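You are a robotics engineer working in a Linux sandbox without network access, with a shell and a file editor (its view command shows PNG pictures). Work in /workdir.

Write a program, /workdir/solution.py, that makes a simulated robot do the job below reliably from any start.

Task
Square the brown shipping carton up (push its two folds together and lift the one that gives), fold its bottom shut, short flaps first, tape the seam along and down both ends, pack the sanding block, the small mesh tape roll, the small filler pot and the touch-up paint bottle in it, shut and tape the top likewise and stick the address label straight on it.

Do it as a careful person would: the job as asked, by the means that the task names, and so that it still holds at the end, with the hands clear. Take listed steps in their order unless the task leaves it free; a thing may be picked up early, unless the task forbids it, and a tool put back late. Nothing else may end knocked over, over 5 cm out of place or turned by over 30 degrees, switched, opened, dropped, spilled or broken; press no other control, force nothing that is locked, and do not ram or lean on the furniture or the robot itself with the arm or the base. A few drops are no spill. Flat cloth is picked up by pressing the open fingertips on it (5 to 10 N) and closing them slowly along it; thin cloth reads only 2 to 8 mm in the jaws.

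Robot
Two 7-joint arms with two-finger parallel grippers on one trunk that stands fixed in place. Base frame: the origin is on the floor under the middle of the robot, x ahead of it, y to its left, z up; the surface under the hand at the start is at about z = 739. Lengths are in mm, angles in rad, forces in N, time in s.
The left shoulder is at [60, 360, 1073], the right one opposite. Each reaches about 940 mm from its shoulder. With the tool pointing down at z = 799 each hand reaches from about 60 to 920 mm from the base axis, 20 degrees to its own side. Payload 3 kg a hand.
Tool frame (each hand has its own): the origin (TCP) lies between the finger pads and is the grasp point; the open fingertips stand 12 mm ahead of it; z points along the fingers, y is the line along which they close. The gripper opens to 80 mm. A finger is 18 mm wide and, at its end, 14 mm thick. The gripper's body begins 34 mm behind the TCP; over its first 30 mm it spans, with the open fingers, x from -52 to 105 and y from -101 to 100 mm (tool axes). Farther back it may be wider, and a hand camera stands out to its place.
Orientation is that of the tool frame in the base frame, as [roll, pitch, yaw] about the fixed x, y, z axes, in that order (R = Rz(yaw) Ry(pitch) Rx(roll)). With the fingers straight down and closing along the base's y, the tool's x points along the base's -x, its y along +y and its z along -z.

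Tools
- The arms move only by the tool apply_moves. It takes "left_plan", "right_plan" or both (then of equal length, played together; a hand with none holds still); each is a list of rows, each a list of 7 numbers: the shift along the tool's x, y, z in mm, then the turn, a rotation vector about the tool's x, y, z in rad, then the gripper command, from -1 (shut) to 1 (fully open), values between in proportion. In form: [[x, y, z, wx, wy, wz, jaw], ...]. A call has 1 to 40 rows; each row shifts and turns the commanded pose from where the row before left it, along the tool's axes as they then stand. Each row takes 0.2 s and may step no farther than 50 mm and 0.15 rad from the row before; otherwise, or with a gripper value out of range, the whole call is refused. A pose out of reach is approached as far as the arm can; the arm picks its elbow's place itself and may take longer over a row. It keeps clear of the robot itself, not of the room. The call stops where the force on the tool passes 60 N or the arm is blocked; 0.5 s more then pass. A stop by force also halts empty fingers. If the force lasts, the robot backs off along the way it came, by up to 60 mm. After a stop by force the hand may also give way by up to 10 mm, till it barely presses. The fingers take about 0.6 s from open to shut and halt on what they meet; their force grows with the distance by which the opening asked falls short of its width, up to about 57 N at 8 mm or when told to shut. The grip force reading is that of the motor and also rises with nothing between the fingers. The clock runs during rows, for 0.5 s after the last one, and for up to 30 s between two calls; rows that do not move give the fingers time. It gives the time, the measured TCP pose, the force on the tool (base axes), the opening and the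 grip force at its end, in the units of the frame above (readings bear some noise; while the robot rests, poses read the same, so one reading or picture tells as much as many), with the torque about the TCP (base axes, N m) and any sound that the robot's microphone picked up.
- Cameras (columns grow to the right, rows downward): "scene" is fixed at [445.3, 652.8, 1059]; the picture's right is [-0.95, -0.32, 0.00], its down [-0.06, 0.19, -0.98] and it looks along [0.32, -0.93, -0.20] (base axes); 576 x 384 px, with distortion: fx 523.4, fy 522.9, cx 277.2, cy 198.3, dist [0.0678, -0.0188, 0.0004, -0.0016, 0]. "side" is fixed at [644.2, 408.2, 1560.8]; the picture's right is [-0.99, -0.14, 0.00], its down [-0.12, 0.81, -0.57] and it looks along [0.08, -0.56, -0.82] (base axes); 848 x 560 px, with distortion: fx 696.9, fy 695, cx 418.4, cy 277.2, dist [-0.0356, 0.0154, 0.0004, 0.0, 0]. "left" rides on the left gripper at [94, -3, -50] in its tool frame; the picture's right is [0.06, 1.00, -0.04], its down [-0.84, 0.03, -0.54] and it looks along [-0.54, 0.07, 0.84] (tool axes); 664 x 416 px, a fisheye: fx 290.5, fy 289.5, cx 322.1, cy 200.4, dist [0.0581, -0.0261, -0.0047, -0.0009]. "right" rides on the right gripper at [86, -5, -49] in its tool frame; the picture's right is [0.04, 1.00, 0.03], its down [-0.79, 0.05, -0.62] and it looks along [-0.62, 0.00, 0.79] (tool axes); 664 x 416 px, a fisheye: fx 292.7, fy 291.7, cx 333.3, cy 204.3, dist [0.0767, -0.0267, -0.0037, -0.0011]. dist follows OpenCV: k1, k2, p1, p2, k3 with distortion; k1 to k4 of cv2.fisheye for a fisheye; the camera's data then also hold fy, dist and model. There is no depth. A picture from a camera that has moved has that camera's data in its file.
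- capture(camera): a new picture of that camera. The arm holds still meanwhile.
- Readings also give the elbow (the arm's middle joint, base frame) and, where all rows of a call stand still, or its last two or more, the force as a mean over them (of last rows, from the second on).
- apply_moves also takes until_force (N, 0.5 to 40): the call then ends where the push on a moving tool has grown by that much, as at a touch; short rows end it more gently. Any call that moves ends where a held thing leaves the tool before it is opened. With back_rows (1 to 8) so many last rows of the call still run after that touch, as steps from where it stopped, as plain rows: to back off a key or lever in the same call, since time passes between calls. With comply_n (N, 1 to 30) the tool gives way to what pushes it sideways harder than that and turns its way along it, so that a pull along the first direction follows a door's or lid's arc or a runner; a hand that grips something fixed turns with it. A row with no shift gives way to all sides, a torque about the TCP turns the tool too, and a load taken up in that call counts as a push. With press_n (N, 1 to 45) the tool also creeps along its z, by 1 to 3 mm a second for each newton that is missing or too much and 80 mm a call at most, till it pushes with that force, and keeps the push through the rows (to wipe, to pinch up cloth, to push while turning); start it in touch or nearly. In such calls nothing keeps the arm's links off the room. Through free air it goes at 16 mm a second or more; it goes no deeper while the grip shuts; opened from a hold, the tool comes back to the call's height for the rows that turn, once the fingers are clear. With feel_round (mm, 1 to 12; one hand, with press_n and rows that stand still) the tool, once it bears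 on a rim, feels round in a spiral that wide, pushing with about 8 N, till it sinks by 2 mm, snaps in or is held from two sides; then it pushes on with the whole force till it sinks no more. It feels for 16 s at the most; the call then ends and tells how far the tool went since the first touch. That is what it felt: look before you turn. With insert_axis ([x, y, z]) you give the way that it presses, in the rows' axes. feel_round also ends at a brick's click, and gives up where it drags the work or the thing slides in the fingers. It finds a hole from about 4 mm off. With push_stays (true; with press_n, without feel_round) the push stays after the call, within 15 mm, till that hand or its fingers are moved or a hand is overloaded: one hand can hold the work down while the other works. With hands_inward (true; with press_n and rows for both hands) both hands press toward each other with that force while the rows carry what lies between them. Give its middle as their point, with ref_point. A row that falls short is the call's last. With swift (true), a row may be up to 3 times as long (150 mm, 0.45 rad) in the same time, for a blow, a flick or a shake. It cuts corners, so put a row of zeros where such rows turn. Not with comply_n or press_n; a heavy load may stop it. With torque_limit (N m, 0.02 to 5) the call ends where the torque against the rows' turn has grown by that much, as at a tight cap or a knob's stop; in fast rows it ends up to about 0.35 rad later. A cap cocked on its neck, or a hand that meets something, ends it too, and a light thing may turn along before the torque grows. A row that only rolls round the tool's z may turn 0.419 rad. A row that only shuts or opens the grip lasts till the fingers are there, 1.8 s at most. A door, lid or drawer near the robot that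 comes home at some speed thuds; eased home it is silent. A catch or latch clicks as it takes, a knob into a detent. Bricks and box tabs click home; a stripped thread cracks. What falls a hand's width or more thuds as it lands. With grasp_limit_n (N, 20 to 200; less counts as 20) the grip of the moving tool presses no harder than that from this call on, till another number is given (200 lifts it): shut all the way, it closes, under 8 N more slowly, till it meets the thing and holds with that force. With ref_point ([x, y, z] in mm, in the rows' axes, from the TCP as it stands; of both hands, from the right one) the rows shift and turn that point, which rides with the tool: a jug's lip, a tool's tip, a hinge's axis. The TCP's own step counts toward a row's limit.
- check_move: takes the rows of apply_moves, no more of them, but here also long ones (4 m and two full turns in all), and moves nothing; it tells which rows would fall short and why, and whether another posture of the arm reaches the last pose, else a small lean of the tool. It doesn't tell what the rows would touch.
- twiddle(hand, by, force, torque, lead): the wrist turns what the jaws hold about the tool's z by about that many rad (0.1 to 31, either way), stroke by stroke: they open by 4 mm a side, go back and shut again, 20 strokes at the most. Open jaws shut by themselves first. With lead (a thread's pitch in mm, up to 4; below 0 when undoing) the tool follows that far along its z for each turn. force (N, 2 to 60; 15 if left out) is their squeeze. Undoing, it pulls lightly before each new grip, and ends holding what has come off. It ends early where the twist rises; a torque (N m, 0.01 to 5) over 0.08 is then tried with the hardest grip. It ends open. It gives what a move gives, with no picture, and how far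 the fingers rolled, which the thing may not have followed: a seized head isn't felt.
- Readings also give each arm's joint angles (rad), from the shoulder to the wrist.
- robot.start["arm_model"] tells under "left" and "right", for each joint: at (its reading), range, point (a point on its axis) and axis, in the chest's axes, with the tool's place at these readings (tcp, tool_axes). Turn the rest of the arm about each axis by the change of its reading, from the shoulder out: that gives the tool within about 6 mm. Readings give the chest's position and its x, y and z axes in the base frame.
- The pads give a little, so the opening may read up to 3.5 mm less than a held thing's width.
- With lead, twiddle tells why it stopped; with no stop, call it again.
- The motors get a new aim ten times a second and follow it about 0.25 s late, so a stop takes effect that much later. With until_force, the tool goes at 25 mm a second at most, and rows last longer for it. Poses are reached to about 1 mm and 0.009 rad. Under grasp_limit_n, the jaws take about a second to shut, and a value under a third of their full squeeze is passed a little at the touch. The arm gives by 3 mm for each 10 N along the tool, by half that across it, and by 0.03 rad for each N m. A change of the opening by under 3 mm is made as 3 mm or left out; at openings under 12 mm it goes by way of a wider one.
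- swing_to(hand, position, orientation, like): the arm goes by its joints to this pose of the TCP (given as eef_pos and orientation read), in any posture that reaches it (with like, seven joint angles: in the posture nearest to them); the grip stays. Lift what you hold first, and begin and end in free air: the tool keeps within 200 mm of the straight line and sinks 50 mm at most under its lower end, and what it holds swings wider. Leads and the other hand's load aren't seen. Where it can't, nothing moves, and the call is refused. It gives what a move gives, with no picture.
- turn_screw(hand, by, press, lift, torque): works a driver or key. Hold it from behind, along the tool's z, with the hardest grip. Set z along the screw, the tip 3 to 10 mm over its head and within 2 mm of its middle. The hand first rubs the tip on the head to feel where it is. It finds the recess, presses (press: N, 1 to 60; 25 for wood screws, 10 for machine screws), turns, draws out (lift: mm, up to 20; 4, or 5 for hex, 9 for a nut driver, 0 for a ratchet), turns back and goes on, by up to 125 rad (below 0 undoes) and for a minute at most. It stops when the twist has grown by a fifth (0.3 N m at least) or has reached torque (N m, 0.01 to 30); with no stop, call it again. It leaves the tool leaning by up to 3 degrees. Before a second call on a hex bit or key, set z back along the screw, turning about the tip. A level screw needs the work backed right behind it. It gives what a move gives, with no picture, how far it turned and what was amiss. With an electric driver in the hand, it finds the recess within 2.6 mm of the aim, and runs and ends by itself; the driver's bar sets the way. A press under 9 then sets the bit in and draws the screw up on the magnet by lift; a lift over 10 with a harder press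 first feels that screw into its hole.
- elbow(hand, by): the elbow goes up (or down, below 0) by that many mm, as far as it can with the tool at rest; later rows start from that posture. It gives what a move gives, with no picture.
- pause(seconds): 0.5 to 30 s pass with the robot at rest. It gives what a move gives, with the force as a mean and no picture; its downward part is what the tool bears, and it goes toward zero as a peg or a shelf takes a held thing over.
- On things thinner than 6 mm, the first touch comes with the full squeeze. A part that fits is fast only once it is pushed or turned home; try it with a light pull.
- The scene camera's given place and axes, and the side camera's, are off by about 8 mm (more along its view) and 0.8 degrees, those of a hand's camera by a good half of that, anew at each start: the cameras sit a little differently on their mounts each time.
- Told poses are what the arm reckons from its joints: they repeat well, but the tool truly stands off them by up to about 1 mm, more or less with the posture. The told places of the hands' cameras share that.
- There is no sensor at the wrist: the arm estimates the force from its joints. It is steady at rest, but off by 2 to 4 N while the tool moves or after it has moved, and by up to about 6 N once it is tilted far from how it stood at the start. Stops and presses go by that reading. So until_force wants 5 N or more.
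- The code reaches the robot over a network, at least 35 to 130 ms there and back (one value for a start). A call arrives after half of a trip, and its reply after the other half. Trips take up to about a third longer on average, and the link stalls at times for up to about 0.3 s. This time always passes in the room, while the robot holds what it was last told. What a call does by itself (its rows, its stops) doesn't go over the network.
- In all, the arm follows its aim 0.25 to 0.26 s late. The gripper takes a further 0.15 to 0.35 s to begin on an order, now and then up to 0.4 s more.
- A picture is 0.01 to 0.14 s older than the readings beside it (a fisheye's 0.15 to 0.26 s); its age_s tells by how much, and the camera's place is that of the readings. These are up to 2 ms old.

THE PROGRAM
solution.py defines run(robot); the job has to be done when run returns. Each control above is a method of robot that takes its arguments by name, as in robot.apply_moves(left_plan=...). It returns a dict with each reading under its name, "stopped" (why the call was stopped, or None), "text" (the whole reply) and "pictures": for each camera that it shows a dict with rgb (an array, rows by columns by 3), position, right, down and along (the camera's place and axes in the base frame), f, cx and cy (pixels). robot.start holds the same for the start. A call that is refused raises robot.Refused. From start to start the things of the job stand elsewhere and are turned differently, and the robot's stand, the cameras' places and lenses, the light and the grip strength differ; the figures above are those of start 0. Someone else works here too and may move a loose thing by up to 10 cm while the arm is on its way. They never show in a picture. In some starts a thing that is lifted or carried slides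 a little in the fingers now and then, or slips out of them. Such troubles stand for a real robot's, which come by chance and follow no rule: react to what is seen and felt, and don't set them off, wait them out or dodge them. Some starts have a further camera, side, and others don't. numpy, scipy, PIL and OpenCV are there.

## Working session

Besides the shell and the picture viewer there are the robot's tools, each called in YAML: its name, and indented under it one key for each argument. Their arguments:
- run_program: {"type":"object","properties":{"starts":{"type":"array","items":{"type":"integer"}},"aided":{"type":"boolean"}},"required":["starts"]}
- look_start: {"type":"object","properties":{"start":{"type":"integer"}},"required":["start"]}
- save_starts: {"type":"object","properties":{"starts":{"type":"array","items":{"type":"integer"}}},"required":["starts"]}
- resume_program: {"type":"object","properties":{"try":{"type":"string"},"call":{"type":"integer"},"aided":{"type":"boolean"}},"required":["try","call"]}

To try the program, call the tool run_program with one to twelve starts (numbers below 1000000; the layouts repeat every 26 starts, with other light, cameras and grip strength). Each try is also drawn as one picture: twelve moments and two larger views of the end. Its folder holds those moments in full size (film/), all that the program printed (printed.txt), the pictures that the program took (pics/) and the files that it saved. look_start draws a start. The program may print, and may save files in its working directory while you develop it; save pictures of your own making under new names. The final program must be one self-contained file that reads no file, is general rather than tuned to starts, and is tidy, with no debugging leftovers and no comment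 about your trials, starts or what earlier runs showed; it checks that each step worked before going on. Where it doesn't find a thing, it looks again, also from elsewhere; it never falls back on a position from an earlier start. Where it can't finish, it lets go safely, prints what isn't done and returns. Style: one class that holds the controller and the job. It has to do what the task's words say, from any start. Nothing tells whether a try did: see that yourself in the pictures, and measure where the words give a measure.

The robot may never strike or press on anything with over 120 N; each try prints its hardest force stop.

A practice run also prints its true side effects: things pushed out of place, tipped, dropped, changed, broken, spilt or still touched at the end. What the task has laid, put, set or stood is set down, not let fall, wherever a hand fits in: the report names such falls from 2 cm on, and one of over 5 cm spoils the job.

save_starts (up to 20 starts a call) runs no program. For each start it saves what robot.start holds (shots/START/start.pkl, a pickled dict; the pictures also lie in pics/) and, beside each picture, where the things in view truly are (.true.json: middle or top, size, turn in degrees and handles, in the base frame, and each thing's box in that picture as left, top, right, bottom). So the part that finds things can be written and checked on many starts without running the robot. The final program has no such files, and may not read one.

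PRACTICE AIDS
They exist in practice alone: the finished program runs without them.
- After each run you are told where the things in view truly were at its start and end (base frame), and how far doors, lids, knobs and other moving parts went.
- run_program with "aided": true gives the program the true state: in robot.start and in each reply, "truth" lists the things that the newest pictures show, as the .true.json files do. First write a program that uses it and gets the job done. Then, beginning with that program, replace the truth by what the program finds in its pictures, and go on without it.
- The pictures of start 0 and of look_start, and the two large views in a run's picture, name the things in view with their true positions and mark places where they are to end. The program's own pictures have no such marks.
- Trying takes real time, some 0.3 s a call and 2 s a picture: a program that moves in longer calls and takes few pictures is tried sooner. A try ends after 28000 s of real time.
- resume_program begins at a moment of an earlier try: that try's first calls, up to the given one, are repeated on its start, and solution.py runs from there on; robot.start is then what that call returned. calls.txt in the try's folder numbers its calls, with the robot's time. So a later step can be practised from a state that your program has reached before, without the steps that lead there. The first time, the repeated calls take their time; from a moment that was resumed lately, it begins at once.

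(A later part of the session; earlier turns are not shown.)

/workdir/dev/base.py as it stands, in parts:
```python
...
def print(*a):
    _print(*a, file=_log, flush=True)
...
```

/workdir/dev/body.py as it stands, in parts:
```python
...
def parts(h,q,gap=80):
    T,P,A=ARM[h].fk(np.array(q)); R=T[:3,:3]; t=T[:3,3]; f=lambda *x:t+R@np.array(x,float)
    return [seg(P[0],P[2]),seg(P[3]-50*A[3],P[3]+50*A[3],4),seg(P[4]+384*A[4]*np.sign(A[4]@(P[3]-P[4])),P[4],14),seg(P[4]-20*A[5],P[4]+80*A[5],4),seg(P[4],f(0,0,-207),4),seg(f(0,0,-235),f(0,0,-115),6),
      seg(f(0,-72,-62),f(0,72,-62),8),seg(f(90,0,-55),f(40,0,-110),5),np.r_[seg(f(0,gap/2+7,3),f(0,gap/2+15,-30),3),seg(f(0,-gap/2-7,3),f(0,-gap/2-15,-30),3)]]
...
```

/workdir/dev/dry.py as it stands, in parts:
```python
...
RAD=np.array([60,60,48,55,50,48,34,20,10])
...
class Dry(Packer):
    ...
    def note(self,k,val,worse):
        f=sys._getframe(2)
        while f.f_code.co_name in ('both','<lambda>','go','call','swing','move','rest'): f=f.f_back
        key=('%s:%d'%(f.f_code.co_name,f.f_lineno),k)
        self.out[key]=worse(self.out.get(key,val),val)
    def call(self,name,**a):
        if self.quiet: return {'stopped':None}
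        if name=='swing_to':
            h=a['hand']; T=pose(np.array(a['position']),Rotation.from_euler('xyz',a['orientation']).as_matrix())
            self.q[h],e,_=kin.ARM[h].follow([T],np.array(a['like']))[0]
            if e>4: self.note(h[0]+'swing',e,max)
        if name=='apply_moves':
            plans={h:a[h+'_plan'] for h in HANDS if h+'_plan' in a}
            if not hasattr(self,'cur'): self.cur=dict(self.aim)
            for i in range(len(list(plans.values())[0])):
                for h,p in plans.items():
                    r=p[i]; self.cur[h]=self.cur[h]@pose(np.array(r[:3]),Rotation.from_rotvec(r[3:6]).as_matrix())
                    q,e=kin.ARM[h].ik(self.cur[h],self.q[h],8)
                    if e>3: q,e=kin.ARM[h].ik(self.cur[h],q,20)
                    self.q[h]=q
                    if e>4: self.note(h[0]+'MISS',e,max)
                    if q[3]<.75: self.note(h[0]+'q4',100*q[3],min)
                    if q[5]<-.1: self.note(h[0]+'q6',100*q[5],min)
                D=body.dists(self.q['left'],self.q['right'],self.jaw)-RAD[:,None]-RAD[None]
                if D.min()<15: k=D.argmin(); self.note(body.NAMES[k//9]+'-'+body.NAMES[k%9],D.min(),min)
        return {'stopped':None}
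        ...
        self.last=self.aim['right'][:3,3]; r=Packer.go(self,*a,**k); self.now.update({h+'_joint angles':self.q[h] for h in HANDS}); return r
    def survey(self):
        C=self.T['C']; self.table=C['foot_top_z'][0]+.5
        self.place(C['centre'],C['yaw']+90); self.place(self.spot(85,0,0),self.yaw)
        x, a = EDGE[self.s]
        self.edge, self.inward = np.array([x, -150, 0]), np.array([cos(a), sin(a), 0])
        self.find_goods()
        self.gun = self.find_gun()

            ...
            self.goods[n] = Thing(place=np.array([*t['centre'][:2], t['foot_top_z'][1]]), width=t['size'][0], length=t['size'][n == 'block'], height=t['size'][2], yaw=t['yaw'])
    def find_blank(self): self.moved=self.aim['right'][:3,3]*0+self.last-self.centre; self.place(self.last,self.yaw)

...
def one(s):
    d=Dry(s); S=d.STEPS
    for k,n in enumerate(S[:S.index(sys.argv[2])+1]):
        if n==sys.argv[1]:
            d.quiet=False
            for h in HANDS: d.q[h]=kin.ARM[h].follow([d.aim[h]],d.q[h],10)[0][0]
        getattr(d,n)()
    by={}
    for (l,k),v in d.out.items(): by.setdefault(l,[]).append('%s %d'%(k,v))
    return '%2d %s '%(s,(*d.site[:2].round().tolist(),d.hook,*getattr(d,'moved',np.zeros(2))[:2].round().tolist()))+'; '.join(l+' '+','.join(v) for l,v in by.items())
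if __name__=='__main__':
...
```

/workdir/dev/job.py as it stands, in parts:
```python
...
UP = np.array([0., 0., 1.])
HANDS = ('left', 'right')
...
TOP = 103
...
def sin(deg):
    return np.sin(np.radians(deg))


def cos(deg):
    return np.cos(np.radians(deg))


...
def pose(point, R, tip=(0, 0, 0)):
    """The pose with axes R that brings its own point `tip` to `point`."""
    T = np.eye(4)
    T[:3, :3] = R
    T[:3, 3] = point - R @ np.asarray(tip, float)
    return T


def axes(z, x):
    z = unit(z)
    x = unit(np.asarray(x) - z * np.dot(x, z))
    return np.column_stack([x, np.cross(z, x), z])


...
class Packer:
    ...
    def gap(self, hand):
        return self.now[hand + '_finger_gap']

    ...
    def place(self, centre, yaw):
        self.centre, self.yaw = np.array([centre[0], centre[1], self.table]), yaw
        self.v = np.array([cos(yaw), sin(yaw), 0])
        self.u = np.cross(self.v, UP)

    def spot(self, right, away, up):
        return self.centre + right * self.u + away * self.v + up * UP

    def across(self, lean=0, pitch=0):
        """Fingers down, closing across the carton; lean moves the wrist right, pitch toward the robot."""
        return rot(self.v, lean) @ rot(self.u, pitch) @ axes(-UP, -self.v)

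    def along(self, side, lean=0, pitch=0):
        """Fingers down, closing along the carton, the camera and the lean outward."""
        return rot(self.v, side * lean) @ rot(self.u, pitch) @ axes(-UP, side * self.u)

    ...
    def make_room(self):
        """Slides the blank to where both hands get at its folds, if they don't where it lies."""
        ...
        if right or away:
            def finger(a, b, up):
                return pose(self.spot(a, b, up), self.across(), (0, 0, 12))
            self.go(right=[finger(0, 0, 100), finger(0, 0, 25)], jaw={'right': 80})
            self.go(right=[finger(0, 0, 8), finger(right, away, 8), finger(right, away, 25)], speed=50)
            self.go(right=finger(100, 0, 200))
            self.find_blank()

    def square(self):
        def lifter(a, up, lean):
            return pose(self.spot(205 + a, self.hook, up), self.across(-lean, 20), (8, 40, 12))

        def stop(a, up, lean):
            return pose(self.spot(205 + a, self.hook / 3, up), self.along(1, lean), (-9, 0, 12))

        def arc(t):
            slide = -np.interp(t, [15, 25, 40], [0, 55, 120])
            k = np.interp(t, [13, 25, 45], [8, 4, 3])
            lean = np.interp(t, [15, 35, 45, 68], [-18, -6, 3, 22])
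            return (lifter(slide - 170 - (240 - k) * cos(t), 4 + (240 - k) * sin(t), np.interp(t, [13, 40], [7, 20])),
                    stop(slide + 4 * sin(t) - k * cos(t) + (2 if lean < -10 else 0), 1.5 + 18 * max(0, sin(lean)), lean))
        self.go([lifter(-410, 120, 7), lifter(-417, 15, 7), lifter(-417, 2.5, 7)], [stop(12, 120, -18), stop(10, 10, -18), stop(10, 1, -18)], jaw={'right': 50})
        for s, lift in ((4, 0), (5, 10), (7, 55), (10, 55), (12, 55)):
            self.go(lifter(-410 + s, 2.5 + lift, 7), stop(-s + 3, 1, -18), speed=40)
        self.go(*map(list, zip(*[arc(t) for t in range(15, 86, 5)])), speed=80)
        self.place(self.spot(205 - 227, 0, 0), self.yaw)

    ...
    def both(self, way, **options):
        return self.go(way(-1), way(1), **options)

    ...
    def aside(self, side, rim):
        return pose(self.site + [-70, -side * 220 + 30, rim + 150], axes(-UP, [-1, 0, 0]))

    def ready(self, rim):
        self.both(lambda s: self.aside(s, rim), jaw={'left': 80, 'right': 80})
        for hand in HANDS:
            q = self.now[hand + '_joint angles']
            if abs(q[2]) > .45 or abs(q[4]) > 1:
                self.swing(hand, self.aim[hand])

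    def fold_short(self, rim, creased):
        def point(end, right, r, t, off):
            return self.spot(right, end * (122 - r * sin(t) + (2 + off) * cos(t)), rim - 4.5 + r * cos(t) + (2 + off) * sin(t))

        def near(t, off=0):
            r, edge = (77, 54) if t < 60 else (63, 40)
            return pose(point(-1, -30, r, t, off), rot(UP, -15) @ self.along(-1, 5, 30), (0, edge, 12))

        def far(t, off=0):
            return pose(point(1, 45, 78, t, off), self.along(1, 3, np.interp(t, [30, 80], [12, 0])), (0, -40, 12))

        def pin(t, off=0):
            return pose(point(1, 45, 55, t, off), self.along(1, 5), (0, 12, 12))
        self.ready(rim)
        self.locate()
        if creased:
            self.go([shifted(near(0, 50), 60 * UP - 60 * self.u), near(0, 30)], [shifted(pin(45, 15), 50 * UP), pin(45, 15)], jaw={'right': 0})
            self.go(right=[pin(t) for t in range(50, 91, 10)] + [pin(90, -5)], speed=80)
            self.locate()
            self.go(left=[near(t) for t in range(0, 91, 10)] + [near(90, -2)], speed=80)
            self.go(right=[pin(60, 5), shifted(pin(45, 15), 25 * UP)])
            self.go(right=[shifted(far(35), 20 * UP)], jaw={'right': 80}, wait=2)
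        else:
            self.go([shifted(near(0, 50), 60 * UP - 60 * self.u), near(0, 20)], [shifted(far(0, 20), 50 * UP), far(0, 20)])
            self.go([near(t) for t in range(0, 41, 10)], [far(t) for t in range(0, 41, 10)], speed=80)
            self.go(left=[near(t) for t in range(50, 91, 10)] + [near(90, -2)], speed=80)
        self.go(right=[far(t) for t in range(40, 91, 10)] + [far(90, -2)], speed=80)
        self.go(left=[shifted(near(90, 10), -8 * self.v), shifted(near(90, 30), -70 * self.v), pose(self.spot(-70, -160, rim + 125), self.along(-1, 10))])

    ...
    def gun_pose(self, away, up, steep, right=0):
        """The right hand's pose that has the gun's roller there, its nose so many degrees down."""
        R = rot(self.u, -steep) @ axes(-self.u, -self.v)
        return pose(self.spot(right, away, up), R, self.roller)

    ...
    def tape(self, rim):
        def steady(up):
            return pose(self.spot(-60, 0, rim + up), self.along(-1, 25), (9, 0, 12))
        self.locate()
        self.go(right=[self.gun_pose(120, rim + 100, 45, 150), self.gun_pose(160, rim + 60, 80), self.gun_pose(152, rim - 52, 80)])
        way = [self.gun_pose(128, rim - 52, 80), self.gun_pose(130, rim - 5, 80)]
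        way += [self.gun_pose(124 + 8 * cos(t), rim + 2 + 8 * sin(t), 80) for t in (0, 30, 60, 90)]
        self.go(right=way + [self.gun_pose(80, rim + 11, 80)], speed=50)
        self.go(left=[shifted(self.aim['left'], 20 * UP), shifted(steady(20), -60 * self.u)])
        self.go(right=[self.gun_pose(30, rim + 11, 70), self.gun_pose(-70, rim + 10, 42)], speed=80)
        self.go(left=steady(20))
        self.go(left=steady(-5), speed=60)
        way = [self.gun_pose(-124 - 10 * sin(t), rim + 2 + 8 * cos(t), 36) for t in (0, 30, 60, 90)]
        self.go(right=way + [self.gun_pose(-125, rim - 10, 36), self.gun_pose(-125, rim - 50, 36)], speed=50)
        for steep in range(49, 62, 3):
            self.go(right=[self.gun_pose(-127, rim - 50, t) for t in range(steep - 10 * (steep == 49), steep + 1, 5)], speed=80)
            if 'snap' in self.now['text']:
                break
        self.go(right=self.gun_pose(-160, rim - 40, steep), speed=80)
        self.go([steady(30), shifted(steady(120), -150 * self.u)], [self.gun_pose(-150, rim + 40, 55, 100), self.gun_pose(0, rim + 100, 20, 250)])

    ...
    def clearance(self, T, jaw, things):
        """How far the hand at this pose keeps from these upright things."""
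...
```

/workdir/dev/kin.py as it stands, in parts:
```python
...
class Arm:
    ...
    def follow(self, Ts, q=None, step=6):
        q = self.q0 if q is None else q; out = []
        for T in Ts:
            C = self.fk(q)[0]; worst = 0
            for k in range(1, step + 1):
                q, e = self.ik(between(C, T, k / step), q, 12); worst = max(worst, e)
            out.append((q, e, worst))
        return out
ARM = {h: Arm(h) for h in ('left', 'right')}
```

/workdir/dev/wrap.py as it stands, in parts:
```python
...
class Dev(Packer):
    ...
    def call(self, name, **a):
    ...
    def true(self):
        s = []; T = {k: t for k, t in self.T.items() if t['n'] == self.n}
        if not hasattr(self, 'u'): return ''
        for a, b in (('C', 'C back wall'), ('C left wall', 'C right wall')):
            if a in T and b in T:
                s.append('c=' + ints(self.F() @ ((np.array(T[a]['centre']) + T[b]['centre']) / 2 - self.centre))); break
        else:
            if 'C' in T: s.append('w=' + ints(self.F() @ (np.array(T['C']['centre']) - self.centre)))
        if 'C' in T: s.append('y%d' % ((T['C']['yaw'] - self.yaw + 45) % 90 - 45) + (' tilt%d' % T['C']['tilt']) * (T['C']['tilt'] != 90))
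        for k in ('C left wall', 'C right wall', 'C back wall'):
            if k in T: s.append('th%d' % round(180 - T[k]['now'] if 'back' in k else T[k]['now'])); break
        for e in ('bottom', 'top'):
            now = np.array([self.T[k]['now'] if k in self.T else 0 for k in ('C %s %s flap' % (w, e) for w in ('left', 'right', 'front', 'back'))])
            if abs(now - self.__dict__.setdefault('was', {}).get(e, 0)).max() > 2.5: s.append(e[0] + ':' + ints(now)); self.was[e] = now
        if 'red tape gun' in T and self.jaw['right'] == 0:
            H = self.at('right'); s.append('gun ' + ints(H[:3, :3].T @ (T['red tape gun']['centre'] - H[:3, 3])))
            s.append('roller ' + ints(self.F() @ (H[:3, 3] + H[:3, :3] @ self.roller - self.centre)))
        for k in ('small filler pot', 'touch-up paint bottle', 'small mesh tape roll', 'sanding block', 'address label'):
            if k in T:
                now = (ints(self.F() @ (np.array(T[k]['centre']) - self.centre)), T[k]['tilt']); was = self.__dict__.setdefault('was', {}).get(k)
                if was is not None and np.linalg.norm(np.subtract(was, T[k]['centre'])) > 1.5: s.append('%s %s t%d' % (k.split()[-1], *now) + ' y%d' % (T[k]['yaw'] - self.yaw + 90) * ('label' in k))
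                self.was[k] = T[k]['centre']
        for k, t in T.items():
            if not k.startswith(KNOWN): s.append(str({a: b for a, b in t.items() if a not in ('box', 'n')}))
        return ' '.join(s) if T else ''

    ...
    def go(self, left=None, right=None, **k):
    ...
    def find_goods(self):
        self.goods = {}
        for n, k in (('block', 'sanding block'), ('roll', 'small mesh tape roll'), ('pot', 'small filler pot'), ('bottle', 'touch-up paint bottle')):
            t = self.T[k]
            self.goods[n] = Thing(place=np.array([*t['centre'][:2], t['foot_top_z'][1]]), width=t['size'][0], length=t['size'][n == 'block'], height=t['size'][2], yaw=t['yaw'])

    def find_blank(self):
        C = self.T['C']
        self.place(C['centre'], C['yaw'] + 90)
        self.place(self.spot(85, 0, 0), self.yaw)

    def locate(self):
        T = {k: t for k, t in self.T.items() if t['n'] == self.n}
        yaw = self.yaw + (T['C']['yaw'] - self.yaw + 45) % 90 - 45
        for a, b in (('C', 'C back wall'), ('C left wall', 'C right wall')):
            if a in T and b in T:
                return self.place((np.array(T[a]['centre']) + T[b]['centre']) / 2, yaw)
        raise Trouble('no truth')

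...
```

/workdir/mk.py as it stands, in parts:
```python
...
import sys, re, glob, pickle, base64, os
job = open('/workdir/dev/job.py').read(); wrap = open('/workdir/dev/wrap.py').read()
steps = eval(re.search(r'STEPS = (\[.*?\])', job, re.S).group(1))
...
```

```bash
cd /workdir && python3 - <<'E'
s=open('dev/job.py').read()
s=s.replace('''            def finger(a, b, up):
                return pose(self.spot(a, b, up), self.across(), (0, 0, 12))
            self.go(right=[finger(0, 0, 100), finger(0, 0, 25)], jaw={'right': 80})
            self.go(right=[finger(0, 0, 8), finger(right, away, 8), finger(right, away, 25)], speed=50)
            self.go(right=finger(100, 0, 200))
            self.find_blank()
''','''            self.slide(right, away, 8)
            self.find_blank()

    def slide(self, right, away, height):
        def finger(a, b, up):
            return pose(self.spot(a, b, height + up), self.across(), (0, 0, 12))
        self.go(right=[finger(0, 0, 100), finger(0, 0, 20)], jaw={'right': 80})
        self.go(right=[finger(0, 0, 0), finger(right, away, 0), finger(right, away, 20)], speed=50)
        self.go(right=finger(100, 0, 190))
''')
s=s.replace('''        self.locate()
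        self.go(right=[self.gun_pose(120, rim + 100, 45, 150), self.gun_pose(160, rim + 60, 80), self.gun_pose(152, rim - 52, 80)])
        way = [self.gun_pose(128, rim - 52, 80),''','''        self.locate()
        self.go(right=[self.gun_pose(120, rim + 100, 45, 150), self.gun_pose(160, rim + 60, 80), self.gun_pose(152, rim - 45, 80)])
        way = [self.gun_pose(128, rim - 45, 80),''')
s=s.replace("self.gun_pose(-125, rim - 50, 36)","self.gun_pose(-125, rim - 41, 36)").replace("self.gun_pose(-127, rim - 50, t)","self.gun_pose(-127, rim - 41, t)")
s+='''
    def label(self):
        def taker(back, up):
            return pose(middle - (41 + back) * way + up * UP, axes(way * cos(35) - UP * sin(35), np.cross(way, UP)), (0, 0, 12))

        def layer(away, up):
            return pose(self.spot(42, away, TOP + up), self.along(1, 0, 45), (0, 0, 12))

        def presser(away, up):
            return pose(self.spot(42, away, TOP + up), self.across(), (0, 0, 12))
        self.go(left=self.aside(-1, 186))
        self.locate()
        middle, way = self.find_label()
        for shift in range(0, 161, 10):
            right, away = -shift, -min(shift / 2, (self.centre - self.edge) @ self.inward - 65)
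            if self.clearance(taker(20, 0), 24, [Thing(place=self.spot(right, away, TOP + 2), width=248, length=178, yaw=self.yaw)]) > 8:
                break
        if shift:
            self.slide(right, away, TOP - 4)
            self.locate()
        self.go(right=[taker(40, 170), taker(20, 20)], jaw={'right': 24})
        self.go(right=[taker(20, 0), taker(0, 0), taker(-3, 13)], speed=60)
        self.go(jaw={'right': 0}, wait=3)
        self.go(right=[taker(10, 30), taker(30, 150)], speed=100)
        self.go(right=[layer(-16, 130), layer(-16, 87)])
        self.go(right=[layer(-17, 80), layer(-36, 52), layer(-46, 24)], speed=40)
        self.go(jaw={'right': 14}, wait=3)
        self.go(right=[layer(-62, 36), layer(-80, 42)], speed=40)
        self.go(right=[layer(-80, 80), presser(28, 40)], jaw={'right': 30})
        self.go(right=[presser(away, up) for away in (28, -10, -48) for up in (14, -2, -2, 14)], speed=60)
        self.go(right=presser(0, 120))
'''
s=s.replace('''        self.both(lambda s: self.aside(s, rim), jaw={'left': 80, 'right': 80})''','''        self.both(lambda s: self.aside(s, rim), jaw={'left': 80, 'right': 80})''')
s=s.replace("return pose(self.site + [-70, -side * 220 + 30, rim + 150]","return pose(self.site + [-70, -side * 240 + 30, rim + 180]")
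open('dev/job.py','w').write(s)
w=open('dev/wrap.py').read()
w=w.replace('''#EXTRA''','''
    def find_label(self):
        L = self.T['address label']
        return np.array(L['centre']) + .5 * UP, np.array([cos(L['yaw'] + 90), sin(L['yaw'] + 90), 0])
#EXTRA''',1)
w=w.replace("if 'red tape gun' in T and self.jaw['right'] == 0:","if 'red tape gun' in T and self.jaw['right'] == 0 and self.gap('right') > 12:")
open('dev/wrap.py','w').write(w)
E
cat > dev/extra.py <<'E'

    def x0(self):
        self.find_goods()

    def cap(self, c):
        return self.call('capture', camera=c)
E
cat runs/033_start2/log.txt | cut -c1-260; ./mk.py - survey label
```

```text
== survey t=0
1 survey:480 L -1,0,3 R 0,0,2 | c=0,0,6 y0 tilt0 th2 b:/0//0 t:///0   
== make_room t=3
== square t=3
2 square:192 L 1,0,2 R -2,1,4 | c=0,0,6 y0 tilt0 th2 b:0/0/0/ t:0//0/   
3 square:194 L -8,0,2 R 4,1,2 | c=0,-1,6 y0 tilt0 th2 b:0/0/0/ t:0//0/   
4 square:194 L -8,-1,-1 R 6,1,2 | c=0,-1,10 y0 tilt1 th2 b:0/0/0/ t:0//0/   
5 square:194 L -10,0,1 R 7,1,1 | c=0,-1,33 y0 tilt8 th2 b:0/0/0/ t:0//0/   
6 square:194 L -14,1,3 R 12,1,1 | c=0,-1,32 y-1 tilt8 th2 b:0/0/0/ t:0//0/   
7 square:194 L -16,0,4 R 13,2,2 | c=0,-1,34 y-1 tilt13 th15 b:0/0/0/ t:0//0/   
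8 square:195 L -37,7,2 R 1,1,2 | c=-16,5,121 y0 tilt78 th78 b:0/1/0/2 t:0///0  MISS left -18,12,-2 0.05 q [ 0.6  0.7  0.2  1.4 -0.4  0.6  1.2]
      left joints allow a turn about the tool's z of: [5.061, -1.396] right joints allow a turn about the tool's z of: [4.363, -2.094] the right forearm leant on something, up to 36 N hardest press of base, trunk or arm so far: 36 N   [the right forearm leant 
TROUBLE strict
```

View /workdir/runs/033_start2/film.png

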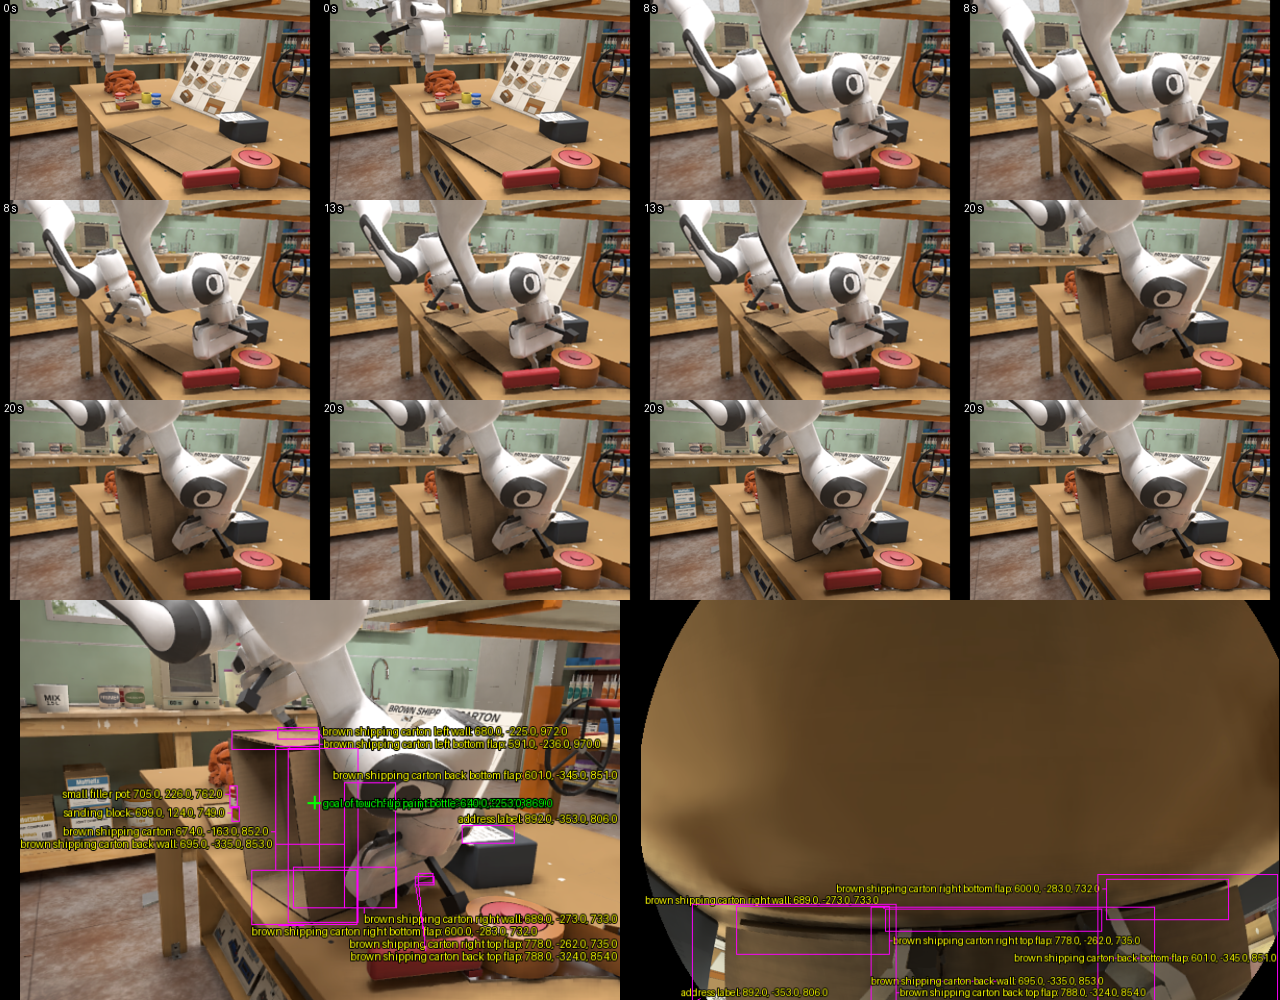

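```bash
cd /workdir && cat dev/body.py dev/kin.py
```

```text
import numpy as np
from kin import *
def seg(a,b,n=8): return a+(b-a)*np.linspace(0,1,n)[:,None]
NAMES=['upper','elbow','fore','wrist','l6','l7','palm','cam','fing']
def parts(h,q,gap=80):
    T,P,A=ARM[h].fk(np.array(q)); R=T[:3,:3]; t=T[:3,3]; f=lambda *x:t+R@np.array(x,float)
    return [seg(P[0],P[2]),seg(P[3]-50*A[3],P[3]+50*A[3],4),seg(P[4]+384*A[4]*np.sign(A[4]@(P[3]-P[4])),P[4],14),seg(P[4]-20*A[5],P[4]+80*A[5],4),seg(P[4],f(0,0,-207),4),seg(f(0,0,-235),f(0,0,-115),6),
      seg(f(0,-72,-62),f(0,72,-62),8),seg(f(90,0,-55),f(40,0,-110),5),np.r_[seg(f(0,gap/2+7,3),f(0,gap/2+15,-30),3),seg(f(0,-gap/2-7,3),f(0,-gap/2-15,-30),3)]]
def dists(ql,qr,jaw={'left':80,'right':80}):
    L,R=parts('left',ql,jaw['left']),parts('right',qr,jaw['right'])
    return np.array([[np.linalg.norm(a[:,None]-b[None],axis=2).min() for b in R] for a in L])
import numpy as np, pickle
from scipy.spatial.transform import Rotation as Rot
np.set_printoptions(precision=2, suppress=True, linewidth=200)
UP = np.array([0., 0., 1.])
def unit(v):
    v = np.asarray(v, float); return v / np.linalg.norm(v)
def rot(axis, deg): return Rot.from_rotvec(unit(axis) * np.radians(deg)).as_matrix()
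def pose(p, R):
    T = np.eye(4); T[:3, :3] = R; T[:3, 3] = p; return T
def axes(z, x):
    z = unit(z); x = np.asarray(x, float); x = unit(x - z * (x @ z)); return np.column_stack([x, np.cross(z, x), z])
def between(A, B, s):
    w = Rot.from_matrix(A[:3, :3].T @ B[:3, :3]).as_rotvec()
    return pose(A[:3, 3] * (1 - s) + B[:3, 3] * s, A[:3, :3] @ Rot.from_rotvec(w * s).as_matrix())
S = pickle.load(open('/workdir/shots/0/start.pkl', 'rb'))
class Arm:
    def __init__(self, h):
        m = S['arm_model'][h]; c = np.array([0, 0, 1073.])
        self.q0 = np.array(m['at']); self.lim = np.array(m['range']); self.p = np.array(m['point']) + c
        self.a = np.array([unit(a) for a in m['axis']])
        self.T0 = pose(np.array(m['tcp']) + c, Rot.from_matrix(np.array(m['tool_axes']).T).as_matrix())
        self.K = [np.array([[0, -a[2], a[1]], [a[2], 0, -a[0]], [-a[1], a[0], 0]]) for a in self.a]
        self.K2 = [k @ k for k in self.K]
    def fk(self, q):
        R = np.eye(3); t = np.zeros(3); P = np.zeros((7, 3)); A = np.zeros((7, 3)); I = np.eye(3)
        for i in range(7):
            P[i] = R @ self.p[i] + t; A[i] = R @ self.a[i]; d = q[i] - self.q0[i]
            R = R @ (I + np.sin(d) * self.K[i] + (1 - np.cos(d)) * self.K2[i]); t = P[i] - R @ self.p[i]
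        return pose(t, R) @ self.T0, P, A
    def ik(self, T, q, n=30, null=.05):
        q = np.array(q, float); mid = self.lim.mean(1); half = (self.lim[:, 1] - self.lim[:, 0]) / 2
        for it in range(n):
            C, P, A = self.fk(q)
            e = np.r_[(T[:3, 3] - C[:3, 3]) / 300, Rot.from_matrix(T[:3, :3] @ C[:3, :3].T).as_rotvec()]
            J = np.r_[np.cross(A, C[:3, 3] - P).T / 300, A.T]
            Ji = J.T @ np.linalg.inv(J @ J.T + 2e-3 * np.eye(6))
            g = -((q - mid) / half) ** 7 * 3; g[2] -= .15 * q[2]
            dq = Ji @ e + (np.eye(7) - Ji @ J) @ g * null * (it < n - 5)
            q = np.clip(q + dq * min(1, .3 / (abs(dq).max() + 1e-9)), self.lim[:, 0], self.lim[:, 1]); q[3] = max(q[3], .5)
        C, P, A = self.fk(q)
        return q, np.linalg.norm(T[:3, 3] - C[:3, 3]) + 300 * Rot.from_matrix(T[:3, :3] @ C[:3, :3].T).magnitude()
    def follow(self, Ts, q=None, step=6):
        q = self.q0 if q is None else q; out = []
        for T in Ts:
            C = self.fk(q)[0]; worst = 0
            for k in range(1, step + 1):
                q, e = self.ik(between(C, T, k / step), q, 12); worst = max(worst, e)
            out.append((q, e, worst))
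        return out
ARM = {h: Arm(h) for h in ('left', 'right')}
```

```bash
cd /workdir && python3 - <<'E'
s=open('dev/dry.py').read()
s=s.replace('''                if D.min()<15:''','''                box=self.box()
                if box:
                    c,half,top,skew=box
                    for h in HANDS:
                        for k,P in list(enumerate(body.parts(h,self.q[h])))[2:5]:
                            p=(P-c)@np.array([self.u,self.v,UP]).T; p[:,0]+=skew*np.minimum(p[:,2],top)
                            e=np.linalg.norm(np.maximum(abs(p)-[*half,top],0),axis=1).min()-RAD[k]
                            if e<12: self.note(h[0]+body.NAMES[k]+'-BOX',e,min)
                if D.min()<15:''')
s=s.replace('''    def survey(self):''','''    def box(self):
        if self.step=='square':
            R,L=(self.cur[h]@np.r_[t,1] for h,t in (('right',(-9,0,12)),('left',(8,40,12))))
            top=L[2]-self.table+4
            if top<80: return
            a=(R[:3]-self.centre)@self.u
            return self.spot(a-85,0,0),(89,136),top,((R-L)[:3]@self.u-170)/top
        if self.step in ('brace','steer'): return self.spot(22,0,0),(89,136),246,.18
        if self.step in ('pack','short_top','long_top'): return self.centre,(89,124),190,0
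        if self.step in ('short_bottom','long_bottom'): return self.centre,(89,124),271,0
    def find_label(self):
        L = self.T['address label']
        return np.array(L['centre']) + .5 * UP, np.array([cos(L['yaw'] + 90), sin(L['yaw'] + 90), 0])
    def slide(self,a,b,h):
        Packer.slide(self,a,b,h); self.place(self.spot(a,b,0),self.yaw); self.out[('slide','%d,%d'%(a,b))]=h
    def survey(self):''')
s=s.replace("def find_blank(self): self.moved=self.aim['right'][:3,3]*0+self.last-self.centre; self.place(self.last,self.yaw)","def find_blank(self): pass")
s=s.replace("        getattr(d,n)()","        d.step=n; getattr(d,n)()")
s=s.replace(",*getattr(d,'moved',np.zeros(2))[:2].round().tolist()","")
open('dev/dry.py','w').write(s)
E
export OMP_NUM_THREADS=1; python3 dev/dry.py survey brace 0 1 2 7 11
python3 - <<'E'
s=open('/workdir/dev/job.py').read()
s=s.replace("slide = -np.interp(t, [15, 25, 40], [0, 55, 120])","slide = -np.interp(t, [15, 25, 40, 65], [0, 55, 120, travel])")
s=s.replace("        self.go([lifter(-410, 120, 7)","        travel = np.clip(98 - (self.site - self.centre) @ self.u, 120, 235)\n        self.go([lifter(-410, 120, 7)")
s=s.replace("self.place(self.spot(205 - 227, 0, 0), self.yaw)","self.place(self.spot(98 - travel, 0, 0), self.yaw)")
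open('/workdir/dev/job.py','w').write(s)
E
echo; python3 dev/dry.py survey stand
```

```text
 0 (627.0, -150.0, -15.0) slide 10,-20 8
 1 (602.0, -175.0, -15.0) slide -15,0 8; square:201 rwrist-BOX -12
 2 (645.0, -126.0, -15.0) square:201 rwrist-BOX -42; brace:212 rwrist-BOX 3
 7 (670.0, -95.0, -15.0) square:201 rwrist-BOX -29
11 (645.0, -145.0, -35.0) slide 35,-15 8

 0 (627.0, -150.0, -15.0) slide 10,-20 8
 1 (602.0, -175.0, -15.0) slide -15,0 8; square:202 rwrist-BOX -2
 2 (645.0, -126.0, -15.0) square:202 rwrist-BOX -34; brace:213 rwrist-BOX 10
 3 (653.0, -120.0, 35.0) square:202 rwrist-BOX 6
 4 (645.0, -127.0, -15.0) square:202 rwrist-BOX 10
 5 (642.0, -131.0, 0.0) square:202 rwrist-BOX 2
 6 (646.0, -128.0, 40.0) square:202 rwrist-BOX -5
 7 (670.0, -95.0, -15.0) square:202 rwrist-BOX -28
 8 (644.0, -129.0, -35.0) slide 15,-40 8
 9 (644.0, -128.0, -15.0) slide 5,-10 8
10 (645.0, -127.0, -15.0) square:202 rwrist-BOX 2
11 (645.0, -145.0, -35.0) slide 35,-15 8
12 (649.0, -104.0, -15.0) square:202 rwrist-BOX -12
```

```bash
cd /workdir && cat > /tmp/a.py <<'E'
import sys; sys.path.insert(0,'dev')
from dry import *
for s in (2,7,12,1,11):
    d=Dry(s); d.step=''; d.survey(); d.make_room()
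    travel = np.clip(98 - (d.site - d.centre) @ d.u, 120, 235)
    o=[]
    for lean,pitch in ((22,0),(22,-10),(22,-20),(25,-20),(22,10),(22,20),(35,0),(40,0),(40,-20)):
        T=pose(d.spot(205-travel,-5,8),d.along(1,lean,pitch),(-9,0,12))
        q,e,_=kin.ARM['right'].follow([pose(d.spot(205,-5,8),d.along(1,-18)),T],None,10)[-1]
        c=[]
        for k,P in list(enumerate(body.parts('right',q)))[2:6]:
            p=(P-d.spot(120-travel,0,0))@np.array([d.u,d.v,UP]).T; p[:,0]+=.09*p[:,2]
            c.append(np.linalg.norm(np.maximum(abs(p)-[89,136,248],0),axis=1).min()-RAD[k])
        o.append('%d,%d: %d%s'%(lean,pitch,min(c),'!'*int(e>3)))
    print(s,d.yaw,round(travel),' | '.join(o))
E
OMP_NUM_THREADS=1 python3 /tmp/a.py
```

```text
2 11.0 235 22,0: -33 | 22,-10: -29 | 22,-20: -27 | 25,-20: -18 | 22,10: -39 | 22,20: -30 | 35,0: 9 | 40,0: 26 | 40,-20: 31
7 10.0 134 22,0: -28 | 22,-10: -24 | 22,-20: -22 | 25,-20: -12 | 22,10: -34 | 22,20: -23 | 35,0: 13 | 40,0: 30 | 40,-20: 37
12 3.0 120 22,0: -7 | 22,-10: -6 | 22,-20: -5 | 25,-20: 2 | 22,10: -6 | 22,20: 11 | 35,0: 25 | 40,0: 40 | 40,-20: 40
1 -12.0 179 22,0: -9 | 22,-10: -12 | 22,-20: -12 | 25,-20: -4 | 22,10: 2 | 22,20: 11 | 35,0: 24 | 40,0: 38 | 40,-20: 39
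11 -41.0 181 22,0: 14 | 22,-10: 14 | 22,-20: 11 | 25,-20: 16 | 22,10: 14 | 22,20: 11 | 35,0: 37 | 40,0: 45 | 40,-20: 40
```

```bash
cd /workdir && python3 - <<'E'
s=open('/workdir/dev/job.py').read()
s=s.replace("self.u, 120, 235)","self.u, 150, 220)")
s=s.replace('''            lean = np.interp(t, [15, 35, 45, 68], [-18, -6, 3, 22])
''','''            lean = np.interp(t, [15, 35, 45, 65, 85], [-18, -6, 3, 22, 39])
            climb = max(0, 117 * sin(lean) - 55 * cos(lean) - 3)
''')
s=s.replace("stop(slide + 4 * sin(t) - k * cos(t) + (2 if lean < -10 else 0), 1.5 + 18 * max(0, sin(lean)), lean))","stop(slide + 4 * sin(t) - (k + climb) * cos(t) + 2 * (lean < -10), 1.5 + 18 * max(0, sin(lean)) + climb, lean))")
open('/workdir/dev/job.py','w').write(s)
E
grep -n "climb\|travel" dev/job.py; OMP_NUM_THREADS=1 python3 dev/dry.py survey label; ./mk.py - survey label
```

```text
193:            slide = -np.interp(t, [15, 25, 40, 65], [0, 55, 120, travel])
196:            climb = max(0, 117 * sin(lean) - 55 * cos(lean) - 3)
198:                    stop(slide + 4 * sin(t) - (k + climb) * cos(t) + 2 * (lean < -10), 1.5 + 18 * max(0, sin(lean)) + climb, lean))
199:        travel = np.clip(98 - (self.site - self.centre) @ self.u, 150, 220)
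204:        self.place(self.spot(98 - travel, 0, 0), self.yaw)
 0 (627.0, -150.0, -15.0) slide 10,-20 8; fold_short:302 palm-wrist 13; pack:454 lfore-BOX 4,lwrist-BOX -3,ll6-BOX 2; pack:455 lfore-BOX 4,lwrist-BOX -3,ll6-BOX 2; pack:460 lq4 74,lwrist-BOX 4,ll6-BOX 11; pack:461 lwrist-BOX 8; pack:462 lwrist-BOX 8
 1 (602.0, -175.0, -15.0) slide -15,0 8; fold_short:302 palm-wrist 9; tape:361 rMISS 12; pack:454 lfore-BOX 6,lwrist-BOX -2,ll6-BOX 4; pack:455 lfore-BOX 6,lwrist-BOX -2,ll6-BOX 4; pack:460 lwrist-BOX 4,ll6-BOX 11; pack:461 lwrist-BOX 9; pack:462 lwrist-BOX 9; label:484 rq6 -57,rMISS 44; label:485 rMISS 56,rq6 -57; label:486 rMISS 20,rq6 -57; label:487 rMISS 25,rq6 -57; label:488 rq6 -47; label:489 rq6 -53; label:490 rq6 -53; label:491 rq6 -51; label:492 rq6 -39
 2 (645.0, -126.0, -15.0) pack:453 lwrist-BOX 9; pack:454 lfore-BOX 0,lwrist-BOX -8,ll6-BOX -1; pack:455 lfore-BOX 0,lwrist-BOX -8,ll6-BOX -1; pack:456 lwrist-BOX 10; pack:460 lwrist-BOX 4,ll6-BOX 11; pack:461 lwrist-BOX 8; pack:462 lwrist-BOX 8
 3 (653.0, -120.0, 35.0) pack:454 lfore-BOX 6,lwrist-BOX -2,ll6-BOX 4; pack:455 lfore-BOX 6,lwrist-BOX -2,ll6-BOX 4; pack:460 lwrist-BOX 4,ll6-BOX 11; pack:461 lwrist-BOX 8; pack:462 lwrist-BOX 8; slide -70,-34 99
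 4 (645.0, -127.0, -15.0) pack:454 lfore-BOX 4,lwrist-BOX -4,ll6-BOX 2; pack:455 lfore-BOX 4,lwrist-BOX -4,ll6-BOX 2; pack:460 lwrist-BOX 4,ll6-BOX 11; pack:461 lwrist-BOX 8; pack:462 lwrist-BOX 8; label:484 rq6 -47; label:485 rq6 -48; label:486 rq6 -41; label:487 rq6 -43; label:488 rq6 -32; label:489 rq6 -33; label:490 rq6 -33; label:491 rq6 -33; label:492 rq6 -21
 5 (642.0, -131.0, 0.0) pack:454 lfore-BOX 3,lwrist-BOX -5,ll6-BOX 1; pack:455 lfore-BOX 3,lwrist-BOX -5,ll6-BOX 1; pack:460 lwrist-BOX 4,ll6-BOX 11; pack:461 lwrist-BOX 8; pack:462 lwrist-BOX 8; label:484 rq6 -55; label:485 rq6 -56; label:486 rq6 -47; label:487 rq6 -49; label:488 rq6 -35; label:489 rq6 -34; label:490 rq6 -34; label:491 rq6 -34; label:492 rq6 -23
 6 (646.0, -128.0, 40.0) pack:454 lfore-BOX 7,lwrist-BOX -1,ll6-BOX 5; pack:455 lfore-BOX 7,lwrist-BOX -1,ll6-BOX 5; pack:460 lwrist-BOX 4,ll6-BOX 11; pack:461 lwrist-BOX 8; pack:462 lwrist-BOX 8; slide -10,-5 99
 7 (670.0, -95.0, -15.0) tape:352 rq4 50,rMISS 62; pack:454 lfore-BOX 6,lwrist-BOX -2,ll6-BOX 4; pack:455 lfore-BOX 6,lwrist-BOX -2,ll6-BOX 4; pack:460 lwrist-BOX 4,ll6-BOX 10; pack:461 lwrist-BOX 8; pack:462 lwrist-BOX 8; fold_short:302 lq6 -15; label:484 rq6 -30; label:485 rq6 -31; label:486 rq6 -23; label:487 rq6 -26; label:488 rq6 -25; label:489 rq6 -24; label:490 rq6 -24; label:491 rq6 -23
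 8 (644.0, -129.0, -35.0) slide 15,-40 8,-10,-5 99; pack:453 lwrist-BOX 10; pack:454 lfore-BOX 1,lwrist-BOX -7,ll6-BOX 0; pack:455 lfore-BOX 1,lwrist-BOX -7,ll6-BOX 0; pack:456 lwrist-BOX 11; pack:460 lwrist-BOX 4,ll6-BOX 11; pack:461 lwrist-BOX 8; pack:462 lwrist-BOX 8
 9 (644.0, -128.0, -15.0) slide 5,-10 8,-20,-10 99; pack:453 lwrist-BOX 11; pack:454 lfore-BOX 2,lwrist-BOX -6,ll6-BOX 0; pack:455 lfore-BOX 2,lwrist-BOX -6,ll6-BOX 0; pack:460 lwrist-BOX 4,ll6-BOX 11; pack:461 lwrist-BOX 8; pack:462 lwrist-BOX 8
10 (645.0, -127.0, -15.0) pack:454 lfore-BOX 5,lwrist-BOX -3,ll6-BOX 3; pack:455 lfore-BOX 5,lwrist-BOX -3,ll6-BOX 3; pack:460 lwrist-BOX 4,ll6-BOX 11; pack:461 lwrist-BOX 8; pack:462 lwrist-BOX 8; slide -60,-30 99; label:484 rq6 -10
11 (645.0, -145.0, -35.0) slide 35,-15 8; square:203 rq6 -18; brace:214 rq6 -15; fold_short:302 palm-wrist 14; pack:451 lq4 67; pack:454 lfore-BOX 3,lwrist-BOX -5,ll6-BOX 1,lq4 61; pack:455 lfore-BOX 3,lwrist-BOX -5,ll6-BOX 1,lq4 61; pack:459 lMISS 18,lq4 50; pack:460 lMISS 39,lq4 50,ll6-BOX -4,lwrist-BOX 2; pack:461 lwrist-BOX 8; pack:462 lwrist-BOX 8; pack:463 lq4 67; pack:453 lq4 64; pack:456 lq4 64
12 (649.0, -104.0, -15.0) pack:453 lwrist-BOX 8; pack:454 lfore-BOX 0,lwrist-BOX -9,ll6-BOX -2; pack:455 lfore-BOX 0,lwrist-BOX -9,ll6-BOX -2; pack:456 lwrist-BOX 9; pack:460 lwrist-BOX 4,ll6-BOX 11; pack:461 lwrist-BOX 8; pack:462 lwrist-BOX 8; fold_short:302 lq6 -10; slide -70,-35 99
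```

```bash
cd /workdir && python3 - <<'E'
s=open('/workdir/dev/job.py').read()
s=s.replace("self.gun_pose(120, rim + 100, 45, 150), self.gun_pose(160, rim + 60, 80), self.gun_pose(152, rim - 45, 80)","self.gun_pose(120, rim + 70, 45, 150), self.gun_pose(160, rim + 10, 70, 30), self.gun_pose(152, rim - 45, 80)")
s=s.replace("pose(middle - (41 + back) * way + up * UP, axes(way * cos(35) - UP * sin(35), np.cross(way, UP))","pose(middle - (34 + back) * way + up * UP, axes(way - UP, np.cross(way, UP))")
s=s.replace("self.along(1, 0, 45), (0, 0, 12))","self.along(1, 0, 40), (0, 0, 12))")
s=s.replace("taker(20, 0), 24, [Thing","taker(22, 0), 30, [Thing")
s=s.replace("[taker(40, 170), taker(20, 20)], jaw={'right': 24}","[taker(40, 170), taker(22, 25)], jaw={'right': 30}")
s=s.replace("[taker(20, 0), taker(0, 0), taker(-3, 13)]","[taker(22, -3), taker(0, -3), taker(-2, 14)]")
s=s.replace("taker(10, 30), taker(30, 150)","taker(5, 35), taker(25, 150)")
s=s.replace("[layer(-16, 130), layer(-16, 87)]","[layer(-3, 130), layer(-3, 90)]").replace("[layer(-17, 80), layer(-36, 52), layer(-46, 24)]","[layer(-4, 82), layer(-27, 52), layer(-37, 24)]")
s=s.replace("[layer(-62, 36), layer(-80, 42)]","[layer(-54, 38), layer(-74, 44)]").replace("layer(-80, 80), presser(28, 40)","layer(-74, 80), presser(34, 40)").replace("for away in (28, -10, -48)","for away in (34, -4, -42)")
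open('/workdir/dev/job.py','w').write(s)
s=open('/workdir/dev/dry.py').read()
s=s.replace("if e<12: self.note(h[0]+body","if e<(-8 if self.step=='pack' else 12): self.note(h[0]+body").replace("if q[5]<-.1:","if q[5]<(-.45 if self.step=='label' else -.1):")
open('/workdir/dev/dry.py','w').write(s)
E
OMP_NUM_THREADS=1 python3 dev/dry.py survey label 1 7 5 11; ./mk.py - survey label
```

```text
 1 (602.0, -175.0, -15.0) slide -15,0 8; fold_short:302 palm-wrist 9; tape:361 rMISS 12
 7 (670.0, -95.0, -15.0) tape:352 rq4 50,rMISS 35; fold_short:302 lq6 -15
 5 (642.0, -131.0, 0.0) 
11 (645.0, -145.0, -35.0) slide 35,-15 8; square:203 rq6 -18; brace:214 rq6 -15; fold_short:302 palm-wrist 14; pack:451 lq4 67; pack:459 lMISS 18,lq4 50; pack:460 lMISS 39,lq4 50; pack:463 lq4 67; pack:453 lq4 64; pack:454 lq4 61; pack:455 lq4 61; pack:456 lq4 64
```

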